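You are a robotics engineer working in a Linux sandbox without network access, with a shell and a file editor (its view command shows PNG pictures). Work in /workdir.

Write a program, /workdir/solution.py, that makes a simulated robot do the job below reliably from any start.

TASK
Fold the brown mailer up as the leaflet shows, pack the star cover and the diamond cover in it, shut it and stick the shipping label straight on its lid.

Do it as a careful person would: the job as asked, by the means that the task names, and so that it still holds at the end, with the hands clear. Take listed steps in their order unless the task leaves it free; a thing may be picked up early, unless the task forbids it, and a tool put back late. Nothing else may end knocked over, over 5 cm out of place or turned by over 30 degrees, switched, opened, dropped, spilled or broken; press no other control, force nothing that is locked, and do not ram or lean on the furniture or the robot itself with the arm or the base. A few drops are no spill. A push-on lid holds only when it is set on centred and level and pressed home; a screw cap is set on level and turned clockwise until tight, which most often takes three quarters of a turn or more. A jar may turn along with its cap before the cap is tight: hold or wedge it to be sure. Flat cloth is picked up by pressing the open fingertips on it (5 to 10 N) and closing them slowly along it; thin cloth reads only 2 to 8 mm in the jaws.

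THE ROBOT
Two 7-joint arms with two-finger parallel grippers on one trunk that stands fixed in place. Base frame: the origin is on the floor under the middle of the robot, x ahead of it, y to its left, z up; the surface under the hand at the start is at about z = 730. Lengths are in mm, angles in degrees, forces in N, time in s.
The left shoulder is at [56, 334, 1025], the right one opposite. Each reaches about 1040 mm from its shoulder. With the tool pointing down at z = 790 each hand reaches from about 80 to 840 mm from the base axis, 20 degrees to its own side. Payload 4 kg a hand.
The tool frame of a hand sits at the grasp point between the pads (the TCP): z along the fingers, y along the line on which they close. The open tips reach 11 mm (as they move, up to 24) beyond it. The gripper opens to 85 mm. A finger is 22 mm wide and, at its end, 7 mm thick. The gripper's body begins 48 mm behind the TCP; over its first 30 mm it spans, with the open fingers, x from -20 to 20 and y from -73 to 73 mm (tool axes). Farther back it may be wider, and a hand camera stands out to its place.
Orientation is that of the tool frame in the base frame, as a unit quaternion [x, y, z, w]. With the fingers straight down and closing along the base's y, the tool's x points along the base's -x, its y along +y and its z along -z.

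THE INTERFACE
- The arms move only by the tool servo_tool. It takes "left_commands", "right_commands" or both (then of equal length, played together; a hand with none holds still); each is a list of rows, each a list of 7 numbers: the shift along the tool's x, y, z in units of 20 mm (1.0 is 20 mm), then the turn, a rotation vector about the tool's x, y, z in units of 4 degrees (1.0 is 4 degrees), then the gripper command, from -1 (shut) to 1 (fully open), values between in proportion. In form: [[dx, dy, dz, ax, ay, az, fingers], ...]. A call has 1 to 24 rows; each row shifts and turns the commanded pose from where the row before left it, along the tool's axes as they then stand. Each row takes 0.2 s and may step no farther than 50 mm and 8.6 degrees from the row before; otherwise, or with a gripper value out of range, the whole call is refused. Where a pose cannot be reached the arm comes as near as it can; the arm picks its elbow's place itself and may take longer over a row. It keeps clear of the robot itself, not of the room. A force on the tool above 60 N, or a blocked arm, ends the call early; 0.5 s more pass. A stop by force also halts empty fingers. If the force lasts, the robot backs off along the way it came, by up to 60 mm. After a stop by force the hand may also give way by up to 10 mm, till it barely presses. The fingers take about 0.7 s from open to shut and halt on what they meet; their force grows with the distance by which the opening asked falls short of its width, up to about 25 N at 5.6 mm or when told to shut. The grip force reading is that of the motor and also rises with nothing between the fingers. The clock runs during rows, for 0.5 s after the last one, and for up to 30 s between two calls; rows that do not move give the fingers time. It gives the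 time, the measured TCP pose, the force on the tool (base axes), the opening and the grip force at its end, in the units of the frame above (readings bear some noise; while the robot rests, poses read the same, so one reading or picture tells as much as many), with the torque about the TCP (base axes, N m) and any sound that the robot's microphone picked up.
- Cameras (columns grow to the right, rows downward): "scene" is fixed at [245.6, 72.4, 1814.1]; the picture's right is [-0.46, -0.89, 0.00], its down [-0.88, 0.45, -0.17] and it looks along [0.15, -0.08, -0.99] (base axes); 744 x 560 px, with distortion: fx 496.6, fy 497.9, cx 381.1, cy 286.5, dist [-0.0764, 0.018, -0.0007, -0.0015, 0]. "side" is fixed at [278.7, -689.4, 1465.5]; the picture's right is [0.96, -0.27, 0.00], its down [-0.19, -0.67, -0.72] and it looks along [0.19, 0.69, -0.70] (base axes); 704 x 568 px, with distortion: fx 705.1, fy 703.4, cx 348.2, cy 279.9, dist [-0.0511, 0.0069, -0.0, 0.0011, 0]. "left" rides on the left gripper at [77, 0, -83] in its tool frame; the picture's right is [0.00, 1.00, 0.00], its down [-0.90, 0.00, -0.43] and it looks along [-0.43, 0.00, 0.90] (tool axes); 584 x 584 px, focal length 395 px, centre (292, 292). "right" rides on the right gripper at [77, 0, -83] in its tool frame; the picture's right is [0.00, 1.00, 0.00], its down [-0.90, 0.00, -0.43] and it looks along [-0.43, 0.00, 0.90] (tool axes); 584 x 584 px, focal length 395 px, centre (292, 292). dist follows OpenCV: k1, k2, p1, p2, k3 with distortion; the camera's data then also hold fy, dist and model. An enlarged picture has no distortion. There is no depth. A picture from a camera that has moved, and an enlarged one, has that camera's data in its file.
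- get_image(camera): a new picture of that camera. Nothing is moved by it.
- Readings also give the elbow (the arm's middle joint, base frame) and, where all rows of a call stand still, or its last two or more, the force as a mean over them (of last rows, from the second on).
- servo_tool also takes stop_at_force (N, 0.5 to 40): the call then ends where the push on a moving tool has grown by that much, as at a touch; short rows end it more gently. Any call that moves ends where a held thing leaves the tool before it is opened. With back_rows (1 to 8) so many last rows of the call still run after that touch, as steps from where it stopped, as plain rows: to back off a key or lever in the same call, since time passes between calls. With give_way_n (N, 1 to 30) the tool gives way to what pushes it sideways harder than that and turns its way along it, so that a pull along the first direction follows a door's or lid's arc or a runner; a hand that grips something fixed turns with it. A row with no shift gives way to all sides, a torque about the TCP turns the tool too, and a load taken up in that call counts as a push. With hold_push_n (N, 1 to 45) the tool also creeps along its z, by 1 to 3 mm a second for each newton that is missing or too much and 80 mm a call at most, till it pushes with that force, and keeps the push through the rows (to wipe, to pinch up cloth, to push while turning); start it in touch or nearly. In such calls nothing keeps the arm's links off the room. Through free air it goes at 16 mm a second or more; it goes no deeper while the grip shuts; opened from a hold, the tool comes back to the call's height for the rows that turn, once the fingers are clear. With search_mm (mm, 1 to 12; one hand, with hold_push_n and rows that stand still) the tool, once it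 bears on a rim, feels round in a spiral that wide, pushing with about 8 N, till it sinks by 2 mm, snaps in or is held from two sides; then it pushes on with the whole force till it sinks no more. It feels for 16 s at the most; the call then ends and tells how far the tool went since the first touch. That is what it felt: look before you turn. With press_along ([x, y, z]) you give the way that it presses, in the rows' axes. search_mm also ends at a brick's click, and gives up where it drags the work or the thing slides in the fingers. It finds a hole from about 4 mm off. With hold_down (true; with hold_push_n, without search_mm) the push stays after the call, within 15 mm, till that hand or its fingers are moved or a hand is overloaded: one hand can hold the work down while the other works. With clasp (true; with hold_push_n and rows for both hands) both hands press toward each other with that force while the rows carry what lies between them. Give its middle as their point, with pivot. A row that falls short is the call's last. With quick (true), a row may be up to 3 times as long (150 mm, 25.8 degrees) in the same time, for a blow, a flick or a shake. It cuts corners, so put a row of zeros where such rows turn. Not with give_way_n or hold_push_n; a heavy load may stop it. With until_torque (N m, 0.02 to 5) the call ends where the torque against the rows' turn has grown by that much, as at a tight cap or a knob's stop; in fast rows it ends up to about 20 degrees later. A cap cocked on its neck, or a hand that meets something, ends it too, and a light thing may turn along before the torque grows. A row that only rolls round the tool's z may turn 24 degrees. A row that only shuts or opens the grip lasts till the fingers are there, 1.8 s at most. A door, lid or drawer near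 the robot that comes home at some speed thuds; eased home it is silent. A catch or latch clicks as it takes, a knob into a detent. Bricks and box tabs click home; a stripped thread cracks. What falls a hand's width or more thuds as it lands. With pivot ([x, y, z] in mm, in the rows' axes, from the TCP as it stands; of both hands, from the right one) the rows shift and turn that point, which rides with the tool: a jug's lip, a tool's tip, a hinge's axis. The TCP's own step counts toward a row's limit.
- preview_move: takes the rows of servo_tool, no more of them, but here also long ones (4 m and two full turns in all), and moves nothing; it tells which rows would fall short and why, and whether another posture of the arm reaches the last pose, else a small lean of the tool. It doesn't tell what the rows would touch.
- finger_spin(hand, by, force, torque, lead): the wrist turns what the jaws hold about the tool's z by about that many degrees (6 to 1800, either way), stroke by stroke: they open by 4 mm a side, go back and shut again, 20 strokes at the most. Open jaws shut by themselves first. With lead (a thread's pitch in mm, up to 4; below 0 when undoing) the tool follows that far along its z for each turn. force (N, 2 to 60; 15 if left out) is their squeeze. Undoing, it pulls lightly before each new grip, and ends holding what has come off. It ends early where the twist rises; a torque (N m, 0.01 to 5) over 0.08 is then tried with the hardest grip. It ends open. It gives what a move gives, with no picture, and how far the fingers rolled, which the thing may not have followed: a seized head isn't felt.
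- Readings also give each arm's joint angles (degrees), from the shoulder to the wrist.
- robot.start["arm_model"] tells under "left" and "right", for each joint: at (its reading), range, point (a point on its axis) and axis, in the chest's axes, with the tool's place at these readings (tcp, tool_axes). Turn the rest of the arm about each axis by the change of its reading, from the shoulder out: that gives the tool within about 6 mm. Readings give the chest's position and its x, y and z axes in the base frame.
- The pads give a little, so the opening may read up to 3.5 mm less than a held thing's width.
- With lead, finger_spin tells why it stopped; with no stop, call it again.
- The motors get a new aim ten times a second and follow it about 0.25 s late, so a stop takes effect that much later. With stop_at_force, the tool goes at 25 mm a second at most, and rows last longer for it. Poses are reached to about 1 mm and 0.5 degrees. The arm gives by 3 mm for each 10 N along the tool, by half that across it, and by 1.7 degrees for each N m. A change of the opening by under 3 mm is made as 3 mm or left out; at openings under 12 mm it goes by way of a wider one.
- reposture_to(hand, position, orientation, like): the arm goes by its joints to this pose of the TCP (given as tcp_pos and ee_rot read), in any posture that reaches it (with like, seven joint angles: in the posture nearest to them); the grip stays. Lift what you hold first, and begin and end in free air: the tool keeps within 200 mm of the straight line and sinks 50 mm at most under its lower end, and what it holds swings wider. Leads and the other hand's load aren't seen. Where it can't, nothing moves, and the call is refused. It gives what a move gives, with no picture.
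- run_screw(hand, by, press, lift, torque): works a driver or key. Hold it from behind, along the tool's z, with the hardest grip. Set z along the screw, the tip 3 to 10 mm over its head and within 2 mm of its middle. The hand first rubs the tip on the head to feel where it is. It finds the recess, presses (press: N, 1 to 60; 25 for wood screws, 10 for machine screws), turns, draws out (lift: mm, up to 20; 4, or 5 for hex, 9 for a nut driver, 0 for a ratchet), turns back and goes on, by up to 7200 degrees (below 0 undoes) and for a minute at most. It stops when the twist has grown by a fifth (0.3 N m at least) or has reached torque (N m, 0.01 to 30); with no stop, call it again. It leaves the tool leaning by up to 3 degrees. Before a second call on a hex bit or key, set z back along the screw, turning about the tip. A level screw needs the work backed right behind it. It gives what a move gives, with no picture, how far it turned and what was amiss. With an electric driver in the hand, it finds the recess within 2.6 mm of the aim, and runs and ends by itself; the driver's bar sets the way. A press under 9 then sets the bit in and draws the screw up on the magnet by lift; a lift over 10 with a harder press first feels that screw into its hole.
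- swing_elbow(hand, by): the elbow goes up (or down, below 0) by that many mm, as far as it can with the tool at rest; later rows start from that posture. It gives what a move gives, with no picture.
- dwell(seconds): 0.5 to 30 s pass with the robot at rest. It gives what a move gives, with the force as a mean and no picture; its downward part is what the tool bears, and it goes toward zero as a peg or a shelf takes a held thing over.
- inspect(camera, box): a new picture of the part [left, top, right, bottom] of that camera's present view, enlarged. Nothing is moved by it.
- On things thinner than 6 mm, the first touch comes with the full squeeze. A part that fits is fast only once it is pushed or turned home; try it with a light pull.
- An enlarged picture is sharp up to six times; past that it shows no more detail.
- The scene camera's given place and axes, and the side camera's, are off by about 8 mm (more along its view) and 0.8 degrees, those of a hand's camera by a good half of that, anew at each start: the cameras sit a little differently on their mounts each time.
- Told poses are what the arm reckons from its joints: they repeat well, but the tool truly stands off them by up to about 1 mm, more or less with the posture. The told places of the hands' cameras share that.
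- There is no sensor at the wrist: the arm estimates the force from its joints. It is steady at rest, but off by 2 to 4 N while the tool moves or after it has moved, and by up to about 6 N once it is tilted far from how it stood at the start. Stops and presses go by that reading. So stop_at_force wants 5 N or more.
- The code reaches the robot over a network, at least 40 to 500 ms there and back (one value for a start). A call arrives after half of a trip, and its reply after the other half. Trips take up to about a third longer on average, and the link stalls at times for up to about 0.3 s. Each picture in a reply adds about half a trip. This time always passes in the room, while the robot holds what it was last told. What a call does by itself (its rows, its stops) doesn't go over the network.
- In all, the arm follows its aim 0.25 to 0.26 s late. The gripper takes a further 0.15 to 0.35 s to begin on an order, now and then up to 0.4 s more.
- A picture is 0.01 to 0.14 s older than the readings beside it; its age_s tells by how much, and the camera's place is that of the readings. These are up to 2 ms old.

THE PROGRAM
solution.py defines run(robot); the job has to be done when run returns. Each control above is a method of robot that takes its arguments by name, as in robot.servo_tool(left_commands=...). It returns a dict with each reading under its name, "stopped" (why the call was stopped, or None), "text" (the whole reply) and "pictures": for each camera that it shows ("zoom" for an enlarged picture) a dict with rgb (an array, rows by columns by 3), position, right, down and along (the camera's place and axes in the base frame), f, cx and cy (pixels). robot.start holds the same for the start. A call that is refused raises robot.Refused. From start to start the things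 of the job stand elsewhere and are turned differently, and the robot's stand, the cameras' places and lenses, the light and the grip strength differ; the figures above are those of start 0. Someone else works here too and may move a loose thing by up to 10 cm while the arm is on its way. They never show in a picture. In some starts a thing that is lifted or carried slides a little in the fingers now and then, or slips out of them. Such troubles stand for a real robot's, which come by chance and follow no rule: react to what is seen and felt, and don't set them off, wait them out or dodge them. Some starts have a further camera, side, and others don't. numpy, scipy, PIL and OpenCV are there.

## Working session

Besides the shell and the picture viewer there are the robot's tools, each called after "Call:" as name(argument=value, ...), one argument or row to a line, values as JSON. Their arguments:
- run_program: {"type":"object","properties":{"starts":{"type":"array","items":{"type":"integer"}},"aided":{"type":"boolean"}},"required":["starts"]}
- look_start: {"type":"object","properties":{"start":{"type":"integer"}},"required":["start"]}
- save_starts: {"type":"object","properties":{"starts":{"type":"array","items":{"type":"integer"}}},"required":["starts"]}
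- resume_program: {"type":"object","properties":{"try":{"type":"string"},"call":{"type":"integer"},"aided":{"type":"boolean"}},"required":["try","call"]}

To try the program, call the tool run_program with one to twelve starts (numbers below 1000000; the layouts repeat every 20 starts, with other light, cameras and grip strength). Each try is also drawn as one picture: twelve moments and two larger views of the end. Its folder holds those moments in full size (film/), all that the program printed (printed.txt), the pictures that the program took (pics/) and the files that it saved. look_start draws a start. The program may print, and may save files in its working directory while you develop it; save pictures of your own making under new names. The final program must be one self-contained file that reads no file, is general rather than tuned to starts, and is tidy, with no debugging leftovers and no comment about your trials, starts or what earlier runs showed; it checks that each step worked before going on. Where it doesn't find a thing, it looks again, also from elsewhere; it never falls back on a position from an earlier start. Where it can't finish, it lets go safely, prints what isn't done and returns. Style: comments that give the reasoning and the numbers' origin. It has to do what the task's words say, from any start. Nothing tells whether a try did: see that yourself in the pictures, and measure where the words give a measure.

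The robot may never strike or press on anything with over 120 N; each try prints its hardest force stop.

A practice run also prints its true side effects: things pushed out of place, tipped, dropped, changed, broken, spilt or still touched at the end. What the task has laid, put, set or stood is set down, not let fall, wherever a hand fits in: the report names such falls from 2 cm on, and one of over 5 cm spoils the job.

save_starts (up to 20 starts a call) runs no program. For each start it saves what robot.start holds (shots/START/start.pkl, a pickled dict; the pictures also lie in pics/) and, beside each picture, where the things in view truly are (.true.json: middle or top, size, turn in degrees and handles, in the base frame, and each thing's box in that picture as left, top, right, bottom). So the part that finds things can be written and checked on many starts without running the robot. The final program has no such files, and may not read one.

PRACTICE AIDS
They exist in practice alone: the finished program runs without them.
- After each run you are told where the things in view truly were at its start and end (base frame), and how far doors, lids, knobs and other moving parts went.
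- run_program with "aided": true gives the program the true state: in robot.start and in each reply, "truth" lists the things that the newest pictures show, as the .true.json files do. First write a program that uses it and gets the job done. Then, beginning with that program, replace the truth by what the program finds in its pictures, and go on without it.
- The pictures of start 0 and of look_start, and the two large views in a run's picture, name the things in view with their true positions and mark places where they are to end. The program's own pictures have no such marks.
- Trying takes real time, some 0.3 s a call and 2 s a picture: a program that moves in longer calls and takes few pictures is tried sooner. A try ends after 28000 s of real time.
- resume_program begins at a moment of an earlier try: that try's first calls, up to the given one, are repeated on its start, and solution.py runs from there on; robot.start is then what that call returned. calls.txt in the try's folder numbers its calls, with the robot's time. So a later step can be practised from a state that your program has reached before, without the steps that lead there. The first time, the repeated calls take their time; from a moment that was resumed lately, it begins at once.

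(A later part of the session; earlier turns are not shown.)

```bash
cd /workdir/dev && cat c_steps.py && cat dbg.py e1.py run_dev.py
```

```text
# ---------------------------------------------------------------- folding

CARD = 3.0                # thickness of the board that the mailer is cut from
HALF_U, HALF_V = 103.3, 57.4      # the floor, crease to crease
WALL = 63.0
FRONT, BACK = -1, 1


def wall_axes(end, angle):
    """Crease point, way up and inward normal of the front or back wall (box axes)."""
    return (np.array([0.0, end * HALF_V, CARD / 2]), np.array([0.0, end * cos(angle), sin(angle)]),
            np.array([0.0, -end * sin(angle), cos(angle)]))


def leaning(box, hand, lean, camera=(0, -1, 0)):
    """Tool axes with the wrist leaning out to the hand's own side."""
    return box.tool((-SIDE[hand] * sin(lean), 0, -cos(lean)), camera)


def finger_at(point, axes, grip, toward, step=SLOW, face=0.0):
    """The pose that puts the tip of one finger, the one lying `toward`, on a point.

    face = 0 means the edge of its pad, face = 1 the edge of its back.
    """
    across = np.sign(axes[:, 1] @ toward) * (grip / 2 + face * FINGER_THICKNESS)
    return tips_at(point, axes, grip, step, (0.0, across))


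def slide_blank(hands, blank, goal):
    """Press both hands on the flat blank and slide it to another place."""
    hub, radius = np.array([0.0, 25.0, CARD]), 120.0
    swing = wrap(goal.yaw - blank.yaw)
    count = int(abs(swing) // 6) + 1
    paths = {}
    for hand in HANDS:
        track = []
        for part in np.linspace(0, 1, count + 1):
            pair = Place((1 - part) * blank.point(*hub) + part * goal.point(*hub),
                         -90.0 + (part - 0.5) * swing)
            axes = pair.tool((0, 0, -1), (-SIDE[hand] * sin(35), -cos(35), 0))
            track.append(tips_at(pair.point(SIDE[hand] * radius, 0, -3.5), axes, SHUT, SLOW))
        paths[hand] = [moved(track[0], 60 * UP, FAST), moved(track[0], 12 * UP, FAST), track[0],
                       *track, track[-1], moved(track[-1], 12 * UP), moved(track[-1], 60 * UP, FAST)]
    hands.move(**paths)


def wall_pinch(box, hand, angle, grip=SHUT, step=SLOW, out=0.0):
    """The pose that holds the front wall while it stands at an angle."""
    crease, up, _ = wall_axes(FRONT, angle)
    side = np.array([SIDE[hand], 0.0, 0.0])
    u, lean = (-25, 0) if hand == "right" else (-65, 10)
    wrist = up * cos(lean) + side * sin(lean)
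    return tips_at(box.point(*(crease + [u, 0, 0] + 28 * up + out * wrist)),
                   box.tool(-wrist, -side), grip, step)


def raise_front_wall(hands, box):
    """Left hand pins the floor; the right one lifts the overhanging wall and pinches it."""
    pin = tips_at(box.point(-80, 24, CARD), leaning(box, "left", 35, (1, 0, 0)), 50, SLOW,
                  (-FINGER_HALF_WIDTH, 0))
    axes = box.tool((0, sin(15), -cos(15)), (-1, 0, 0))

    def pad(radius, angle, step):
        crease, up, inward = wall_axes(FRONT, angle)
        spot = crease + [-25, 0, 0] + radius * up - inward * CARD / 2
        return finger_at(box.point(*spot), axes, 64, box.way(0, -1, 0), step)

    ready = pad(72, -4.2, SLOW)
    hands.move(left=[moved(pin, 60 * UP, FAST), moved(pin, 15 * UP, FAST), moved(pin, -10 * UP)],
               right=[moved(ready, 70 * UP, FAST), moved(ready, 20 * UP, FAST), ready])
    show('ready')
    hands.move(right=[pad(61, -5, CREEP), pad(57.5, -2, 2), pad(57, 5, CREEP), pad(56, 15, CREEP), pad(55, 28, 6),
                      pad(54, 42, 8), pad(51, 58, SLOW), pad(46, 75, SLOW)])
    show('pushed')
    hands.move(right=[wall_pinch(box, "right", 75, 20, 6), wall_pinch(box, "right", 75)])
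    hands.move(left=[moved(pin, 15 * UP), moved(pin, box.axes @ [-100, 40, 90], FAST)])
    show('pinched')
    if hands.width("right") < 1.5:
        raise Trouble("the front wall is not in the fingers")


def wall_swing(box, hand, begin, end, press=0.0):
    count = int(abs(end - begin) // 7) + 1
    return [moved(wall_pinch(box, hand, angle), -press * UP)
            for angle in np.linspace(begin, end, count + 1)[1:]]


def floor_pin(box, hand, out, step=SLOW, wide=False):
    """Both open fingertips on the floor, the wrist leaning over the front wall, clear of the lid."""
    axes = box.tool((0, sin(28), -cos(28)), (0, -1, 0))
    u, grip = (0, OPEN) if wide else (SIDE[hand] * 28, 54)
    pose = tips_at(box.point(u, -20 if wide else -14, CARD), axes, grip, step, (FINGER_HALF_WIDTH, 0))
    return moved(pose, out * (UP if out < 0 else box.way(0, -0.3, 1)))


def raise_back_wall(hands, box):
    """The right hand lifts the blank by its front wall; the left one gets under the back wall."""

    def bar(u, v, w, behind=22, above=18, step=SLOW):
        axes = box.tool((cos(above) * cos(behind), -cos(above) * sin(behind), -sin(above)), UP)
        return tips_at(box.point(u, v, w), axes, SHUT, step)

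    hands.move(left=[bar(-185, 125, 120, step=FAST), bar(-185, 125, 27, step=FAST)])
    hands.wait(6)
    high = wall_pinch(box.shifted(0, 0, 80), "right", 68, step=20)
    high = high._replace(axes=turn(box.way(0, 1, 0), 10) @ high.axes)
    hands.move(right=wall_swing(box, "right", 137, 80) + [high])
    show('lifted')
    hands.move(left=[bar(-80, 112, 27, step=25)])
    show('under')
    hands.move(right=[wall_pinch(box, "right", 98), moved(wall_pinch(box, "right", 120), -3 * UP),
                      moved(wall_pinch(box, "right", 128), -3 * UP)],
               left=[bar(-80, 108, 50), bar(-80, 92, 60), bar(-80, 78, 62, 26)])
    show('first push')
    hands.move(right=[wall_pinch(box, "right", 105), wall_pinch(box, "right", 82)],
               left=[bar(-80, 100, 45), bar(-80, 114, 27)])
    show('prop')
    hands.grip("right", 40)
    hands.move(right=[wall_pinch(box, "right", 82, 40, FAST, 70), floor_pin(box, "right", 100, FAST, True),
                      floor_pin(box, "right", 20, FAST, True), floor_pin(box, "right", -12, SLOW, True)])
    show('pinned')
    hands.move(left=[bar(-80, 95, 45), bar(-80, 68, 52, 30, 20), bar(-78, 44, 53, 35, 28),
                     bar(-72, 26, 46, 40, 38), bar(-70, 12, 34, 45, 46), bar(-70, 6, 22, 45, 50)])
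    show('second push')
    hands.wait(10)
    hands.move(left=[bar(-72, 22, 44, 42, 40), bar(-78, 44, 55, 35, 28), bar(-80, 75, 52, 30, 20), bar(-90, 95, 48),
                     bar(-190, 120, 48, step=FAST)])
    show('back up')


def fold_ear(hands, box, hand, end):
    """Sweep one ear round its crease, then pinch it nearly flat against its wall."""

    def at(u, v, w, grip=SHUT, step=SLOW, lean=45):
        return tips_at(box.point(SIDE[hand] * u, end * v, w), leaning(box, hand, lean, UP), grip, step)

    hands.move(**{hand: [at(172, 105, 95, step=FAST), at(155, 105, 40, step=FAST), at(142, 95, 24),
                         at(140, 62, 24), at(132, 42, 24),
                         *[at(120, 33 + grip / 2, 22, grip) for grip in (0, 14, 24, 34, 44, 44)],
                         at(72, 53, 20, 44, lean=55)]})
    show('astride', (hand,))
    hands.move(**{hand: [at(72, 53, 20, 16, lean=55)] * 10})
    show('deep', (hand,))
    hands.move(**{hand: [*[at(72, 60.5 - grip / 2, 20, grip, lean=55) for grip in (20, 25, 30, 35, 40)],
                         at(112, 40, 44, 40, lean=55), at(175, 40, 90, 40, FAST)]})
    show('ear', (hand,))


def take_front_wall(hands, box, hand, angle):
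    hands.move(**{hand: [wall_pinch(box, hand, angle, 40, FAST, 90), wall_pinch(box, hand, angle, 40, 25)]})
    hands.grip(hand, SHUT)


def leave_front_wall(hands, box, hand, angle):
    hands.move(**{hand: [wall_pinch(box, hand, angle)]})
    hands.grip(hand, 40)
    hands.move(**{hand: [wall_pinch(box, hand, angle, 40, FAST, 90)]})


def hold_ears(hands, box, hand):
    """Pinch the tips of both ears of one side and pull them down: that sets both walls upright."""
    axes = box.tool((0, sin(30), -cos(30)), (0, -1, 0))
    pose = tips_at(box.point(SIDE[hand] * 100, 7, 22), axes, SHUT, SLOW)
    hands.move(**{hand: [moved(pose, 90 * UP, FAST, 44), moved(pose, 0, 25, 44)]})
    hands.grip(hand, SHUT)
    show('ears pinched', (hand,))
    hands.move(**{hand: [moved(pose, -depth * UP, CREEP) for depth in (20, 20, 20, 13)]})
    show('ears down', (hand,))


def tipped(box, pose, side, angle):
    """A holding pose, turned about the floor's far edge so that this side rises."""
    edge, swing = box.point(-side * HALF_U, 0, 0), turn(box.way(0, -side, 0), angle)
    return pose._replace(tcp=edge + swing @ (pose.tcp - edge), axes=swing @ pose.axes, step=SLOW)


def roll_pose(box, hand, u, w, lean, step=SLOW, grip=38.0):
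    """The half-open hand with the tip of its upper finger at u (from the middle) and w."""
    return finger_at(box.point(SIDE[hand] * u, 0, w), leaning(box, hand, lean), grip,
                     box.way(-SIDE[hand], 0, 0), step)


def raise_side(hands, box, hand, hold, hold_tipped):
    """The other hand tips the box; this one gets under the side flap and ploughs it upright."""
    holder = OTHER[hand]

    def blade(u, w, step):
        return tips_at(box.point(SIDE[hand] * u, 0, w), leaning(box, hand, 35, UP), SHUT, step)

    hands.move(**{holder: [tipped(box, hold_tipped, SIDE[hand], 19)], hand: [blade(268, 105, FAST)]})
    hands.move(**{hand: [blade(236, 50, 25), blade(208, 50, SLOW)]})
    show('under')
    hands.move(**{holder: [moved(hold, -3 * UP)], hand: [blade(175, 70, SLOW)]})
    show('ramp')
    turned = tips_at(box.point(SIDE[hand] * 150, 0, 82), leaning(box, hand, 40), SHUT, SLOW)
    hands.move(**{hand: [turned, roll_pose(box, hand, 135, 92, 40)]})
    show('turned')
    for u, w, lean in ((105, 95, 40), (84, 90, 40)):
        hands.move(**{hand: [roll_pose(box, hand, u, w, lean)]})
        show(f'roll {u} {w}')


def straddle(box, hand, grip, w, lean=40, step=SLOW):
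    """Astride a side wall, the outer pad on the wall's outside, the wrist leaning to the front."""
    u = min(99.5, 105.5 - grip / 2)
    return tips_at(box.point(SIDE[hand] * u, 0.45 * lean, w),
                   box.tool((0, sin(lean), -cos(lean)), (0, -1, 0)), grip, step)


def roll_side(hands, box, hand):
    hands.move(**{hand: [roll_pose(box, hand, 70, 76, 30, SLOW, 42), roll_pose(box, hand, 64, 60, 12, SLOW, 42),
                         *[straddle(box, hand, grip, w, lean, 6) for grip, w, lean in (
                             (42, 51, 6), (37, 49, 12), (32, 46, 18), (27, 44, 24), (22, 41, 30), (22, 30, 40), (15, 15, 40))]]})
    show('rolled')
    hands.grip(hand, SHUT)
    show('squeezed')
    hands.move(**{hand: [straddle(box, hand, SHUT, 3, step=CREEP)]})
    show('pressed')
    hands.grip(hand, 24)
    show('opened')
    hands.move(**{hand: [straddle(box, hand, 24, 30)]})
    show('eased')


def pack_cover(hands, cover, box, level):
    take = tips_at(cover.point(0, 0, 4), cover.tool((0, 0, -1), (0, -1, 0)), 72, SLOW)
    hands.move(left=[moved(take, 110 * UP, FAST), moved(take, 30 * UP, FAST), take])
    hands.grip("left", 48)
    show('cover held', L1)
    put = tips_at(box.point(0, 0, level + 4), box.tool((0, 0, -1), (1, 0, 0)), 54, SLOW)._replace(grip=48)
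    hands.move(left=[moved(take, 100 * UP, 25, 48), moved(put, (100 - level) * UP, 30), moved(put, 20 * UP), moved(put, 0, 6)])
    show('cover down', L1); print({k:(v['centre'],v['yaw']) for k,v in TH.items() if 'cover' in k})
    hands.grip("left", 62)
    hands.move(left=[moved(put, 30 * UP, SLOW, 62), moved(put, (110 - level) * UP, FAST, 62)])
    show('cover left', L1); print({k:(v['centre'],v['yaw']) for k,v in TH.items() if 'cover' in k})


# ---- development only
np.set_printoptions(precision=1,suppress=True,linewidth=200)
import builtins, traceback, pickle
MOCK=globals().get('MOCK',False)
_log=None if MOCK else open('log.txt','w')
def print(*a):
    if MOCK: builtins.print(*a)
    else: _log.write(' '.join(str(x) for x in a)+'\n'); _log.flush()
TH={}; NC=[0]; _call=Hands.call; HH=[]
def _note(r):
    for t in r.get('truth',[]) or []: TH[t['name'].replace('brown mailer ','')]=dict(t,nc=NC[0])
def _c(s,control,**k):
    r=_call(s,control,**k); NC[0]+=1; _note(r)
    if r.get('stopped') and 'stop_at_force' not in k: print('  stopped:',r['stopped'][11:90])
    for l in r['text'].split('\n'):
        if control!='get_image' and control!='inspect' and l.strip() and not l.startswith(('time_s','left_','right_','chest','left joints','right joints','stopped')): print('  !',NC[0],l[:220])
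    return r
Hands.call=_c
_init=Hands.__init__
def _i(s,robot): _init(s,robot); _note(robot.start); HH[:]=[s]
Hands.__init__=_i
LASTA={}
def astr():
    m=TH.get('brown mailer')
    if not m: return ''
    A={''.join(w[0] for w in n.split()):round(t['now']) for n,t in sorted(TH.items()) if 'now' in t and t['nc']==NC[0]}
    M=Place(m['centre'],m['yaw'])
    for k,e,sg in (('bw','back',1),('fw','front',-1)):
        if k not in A and not m['tilt']:
            for sd in('left','right'):
                t=TH.get(f'{sd} {e} ear')
                if t and t['nc']==NC[0] and 'centre' in t:
                    p=M.local(t['centre']); A[k+'~']=round(np.degrees(np.arctan2(p[2],sg*p[1]-57.4)-np.arctan2(25*sin(t['now']),30.5)))
    A['M']=f"{[round(x) for x in m['centre']]}{m['yaw']:.0f}t{m['tilt']}".replace(' ','')+('?' if m['nc']!=NC[0] else '')
    out=[f'{k}={v}' for k,v in A.items() if (v!=LASTA.get(k) if k=='M' else abs(v-LASTA.get(k,0))>1)]
    LASTA.update({k:v for k,v in A.items() if f'{k}={v}' in out})
    return ' '.join(out)
def I(a): return ','.join(str(int(round(x))) for x in a)
def show(tag,hs=HANDS,snap=True):
    s=HH[0]
    print(f"[{NC[0]} {s.reading['time_s']:.0f}s]",tag,*[f"{h[0]}:d{I(s.measured(h)[0]-s.told[h].tcp)} F{I(s.force(h))} w{s.width(h):.1f}" for h in hs],astr(),s.robot.report() if MOCK else '')
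    if MOCK and snap: s.robot.snap(tag)
def true_place(name='brown mailer'):
    m=TH[name]; return Place([*m['centre'][:2],738.7],m['yaw'])
CAMS={}
def zoom(cam,p,half):
    if MOCK: return
    s=HH[0]
    if cam not in CAMS: CAMS[cam]=s.robot.start['pictures'][cam] if cam in s.robot.start.get('pictures',{}) else s.call('get_image',camera=cam)['pictures'][cam]
    c=CAMS[cam]; d=np.array(p)-c['position']; z=d@c['along']; u=c['cx']+c['f']*(d@c['right'])/z; v=c['cy']+c['f']*(d@c['down'])/z; k=c['f']*half/z
    H,W=c['rgb'].shape[:2]
    return s.call('inspect',camera=cam,box=[int(max(0,u-k*1.3)),int(max(0,v-k)),int(min(W,u+k*1.3)),int(min(H,v+k))])
R1=('right',); L1=('left',)
def board_place():
    c=true_place('shipping label'); return c.shifted(-335,-24)
def st1(H):
    B=board_place()
    for i in range(6):
        M=true_place(); d=wrap(B.yaw-M.yaw); u,v,_=B.local(M.origin)
        if abs(d)<2 and abs(u)<12 and abs(v+33)<5: break
        if abs(d)>25:
            g=Place(B.point(6,75,0),M.yaw+np.clip(d,-65,65)).shifted(0,-45)
        else: g=B.shifted(0,-35)
        slide_blank(H,M,g); show('slid',()); print('  goal',g.origin,g.yaw)
    raise_front_wall(H,M)
    W=Place(B.point(-14,np.clip(480-B.origin[0],-60,50),0),B.yaw)
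    H.move(right=[wall_pinch(W,'right',75)]+wall_swing(W,'right',75,137,3)); show('137')
def st2(H):
    raise_back_wall(H,true_place())
def st3(H):
    M=true_place()
    H.move(left=[moved(H.told['left'],60*UP,FAST)],right=[moved(H.told['right'],25*UP),floor_pin(M,'right',15),floor_pin(M,'right',15),floor_pin(M,'right',-10)]); fold_ear(H,M,'left',BACK); fold_ear(H,M,'left',FRONT)
    H.move(right=[floor_pin(M,'right',15),floor_pin(M,'right',110,FAST)])
    H.move(left=[floor_pin(M,'left',110,FAST),floor_pin(M,'left',20,FAST),floor_pin(M,'left',-10)],right=[tips_at(M.point(185,0,120),leaning(M,'right',45,UP),SHUT)])
    show('swapped')
    M=true_place(); fold_ear(H,M,'right',BACK); fold_ear(H,M,'right',FRONT)
def st4(H):
    M=true_place(); H.move(left=[floor_pin(M,'left',15),floor_pin(M,'left',100,FAST)],right=[tips_at(M.point(250,0,130),leaning(M,'right',35,UP),SHUT)]); show('free',())
    M=true_place(); hold_ears(H,M,'left')
def st5(H):
    M=true_place(); hold=H.told['left']
    raise_side(H,M,'right',moved(hold,3*UP),hold)
def st6(H):
    M=true_place(); roll_side(H,M,'right')
def st7(H):
    H.grip('left',30); H.grip('right',SHUT); M=true_place()
    H.move(left=[moved(H.told['left'],100*UP,FAST),tips_at(M.point(-250,0,130),leaning(M,'left',35,UP),SHUT)])
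    hold=H.told['right']; raise_side(H,M,'left',hold,hold); M=true_place(); roll_side(H,M,'left')
    H.grip('right',26); H.move(left=[moved(H.told['left'],110*UP,FAST)],right=[moved(H.told['right'],110*UP,FAST),tips_at(M.point(230,-40,200),leaning(M,'right',0),SHUT)]); show('free',())
def st8(H):
    pack_cover(H,true_place('star cover'),true_place(),3); pack_cover(H,true_place('diamond cover'),true_place(),22)
    H.call('get_image',camera='left'); zoom('side',true_place().point(0,0,60),150)
STAGES=[st1,st2,st3,st4,st5,st6,st7,st8]

def run(robot):
    H=Hands(robot); NC[0]=CALL0
    for h,t in (TOLD or {}).items(): H.told[h]=Pose(np.array(t[0]),np.array(t[1]),t[2],t[3])
    try:
        for i in range(FIRST,min(LAST,len(STAGES))):
            STAGES[i](H); print(f'--- stage {i+1} ends at call {NC[0]}')
            open(f'stage{i+1}.txt','w').write(f'CALL0={NC[0]}\nTOLD='+repr({h:(t.tcp.tolist(),t.axes.tolist(),float(t.grip),float(t.step)) for h,t in H.told.items()})+'\n')
    except Trouble as e: print('TROUBLE',str(e)[:100]); show('error')
    except Exception: print(traceback.format_exc()[-600:]); show('error')
```

Call:
resume_program(
  try="022_start3",
  call=50,
  aided=true,
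)

```text
start 3: the program ran to its end; ended at 198 s after 23 calls; force stops 0; side effects: po box right side is still touched; po box right inner is still touched; po box left roll is still touched; po box left inner is still touched; picture: runs/027_start3/film.png
truly, at the start (base frame, mm): brown mailer middle [447.0, -30.0, 740.0], turned -90.0 degrees; star cover middle [477.0, 260.0, 748.0], turned -90.0 degrees; brown mailer inside top [451.0, -30.0, 742.0], turned -90.0 degrees; diamond cover middle [477.0, 350.0, 748.0], turned -90.0 degrees; shipping label middle [471.0, -365.0, 814.0], turned -90.0 degrees; brown mailer right back ear middle [535.0, -155.0, 740.0], turned to 0.0 degrees (shut 90.0, open 0.0); brown mailer left inner wall middle [447.0, 174.0, 740.0], turned to 0.0 degrees (shut 90.0, open 0.0); brown mailer left wall top middle [447.0, 140.0, 740.0], turned to 0.0 degrees (shut 90.0, open 0.0); brown mailer right outer wall middle [447.0, -165.0, 740.0], turned to -0.0 degrees (shut 90.0, open 0.0); brown mailer left back ear middle [535.0, 95.0, 740.0], turned to 0.0 degrees (shut 90.0, open 0.0); brown mailer right lid wing middle [624.0, -145.0, 740.0], turned to 0.0 degrees (shut 90.0, open 0.0); brown mailer left outer wall middle [447.0, 105.0, 740.0], turned to -0.0 degrees (shut 90.0, open 0.0); brown mailer right wall top middle [447.0, -200.0, 740.0], turned to 0.0 degrees (shut 90.0, open 0.0); brown mailer back wall middle [536.0, -30.0, 740.0], turned to -0.0 degrees (shut 90.0, open 0.0); white work board middle [532.0, -30.0, 734.0], turned -90.0 degrees; brown mailer right inner wall middle [447.0, -234.0, 740.0], turned to 0.0 degrees (shut 90.0, open 0.0)
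truly, at the end (base frame, mm): brown mailer middle [442.0, -101.0, 880.0], turned -93.0 degrees; star cover middle [477.0, 260.0, 748.0], turned -90.0 degrees; brown mailer inside top [446.0, -102.0, 880.0], turned -93.0 degrees; diamond cover middle [477.0, 350.0, 748.0], turned -90.0 degrees; shipping label middle [472.0, -365.0, 814.0], turned -90.0 degrees; brown mailer right wall top middle [462.0, -188.0, 959.0], turned to 56.2 degrees (shut 90.0, open 0.0); brown mailer left wall top middle [471.0, 7.0, 918.0], turned to 80.8 degrees (shut 90.0, open 0.0); brown mailer right inner wall middle [451.0, -190.0, 932.0], turned to 121.6 degrees (shut 90.0, open 0.0); brown mailer right outer wall middle [449.0, -197.0, 930.0], turned to 90.4 degrees (shut 90.0, open 0.0); brown mailer left inner wall middle [459.0, -2.0, 891.0], turned to 98.5 degrees (shut 90.0, open 0.0); brown mailer left outer wall middle [459.0, 5.0, 889.0], turned to 89.6 degrees (shut 90.0, open 0.0); brown mailer left back ear middle [489.0, -2.0, 877.0], turned to 89.5 degrees (shut 90.0, open 0.0); brown mailer right front ear middle [418.0, -190.0, 941.0], turned to 89.9 degrees (shut 90.0, open 0.0); brown mailer right back ear middle [480.0, -198.0, 917.0], turned to 89.9 degrees (shut 90.0, open 0.0); brown mailer left front ear middle [428.0, 6.0, 901.0], turned to 89.5 degrees (shut 90.0, open 0.0); brown mailer left lid wing middle [570.0, 20.0, 929.0], turned to 1.2 degrees (shut 90.0, open 0.0)
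truly, parts that move: brown mailer right back ear turns from 90 (shut) to 0 (open) degrees: 0 at the start, -28.1 to 158.7 on the way, 89.9 at the end; brown mailer left inner wall turns from 90 (shut) to 0 (open) degrees: 0 at the start, 0 to 103.9 on the way, 98.5 at the end; brown mailer left wall top turns from 90 (shut) to 0 (open) degrees: 0 at the start, 0 to 84.9 on the way, 80.8 at the end; brown mailer right outer wall turns from 90 (shut) to 0 (open) degrees: -0 at the start, -0 to 90.4 on the way, 90.4 at the end; brown mailer left back ear turns from 90 (shut) to 0 (open) degrees: 0 at the start, -28.1 to 158.6 on the way, 89.5 at the end; brown mailer right lid wing turns from 90 (shut) to 0 (open) degrees: 0 at the start, 0 to 0.1 on the way, 0.1 at the end; brown mailer left outer wall turns from 90 (shut) to 0 (open) degrees: -0 at the start, -0 to 90.9 on the way, 89.6 at the end; brown mailer right wall top turns from 90 (shut) to 0 (open) degrees: 0 at the start, 0 to 69.1 on the way, 56.2 at the end
```

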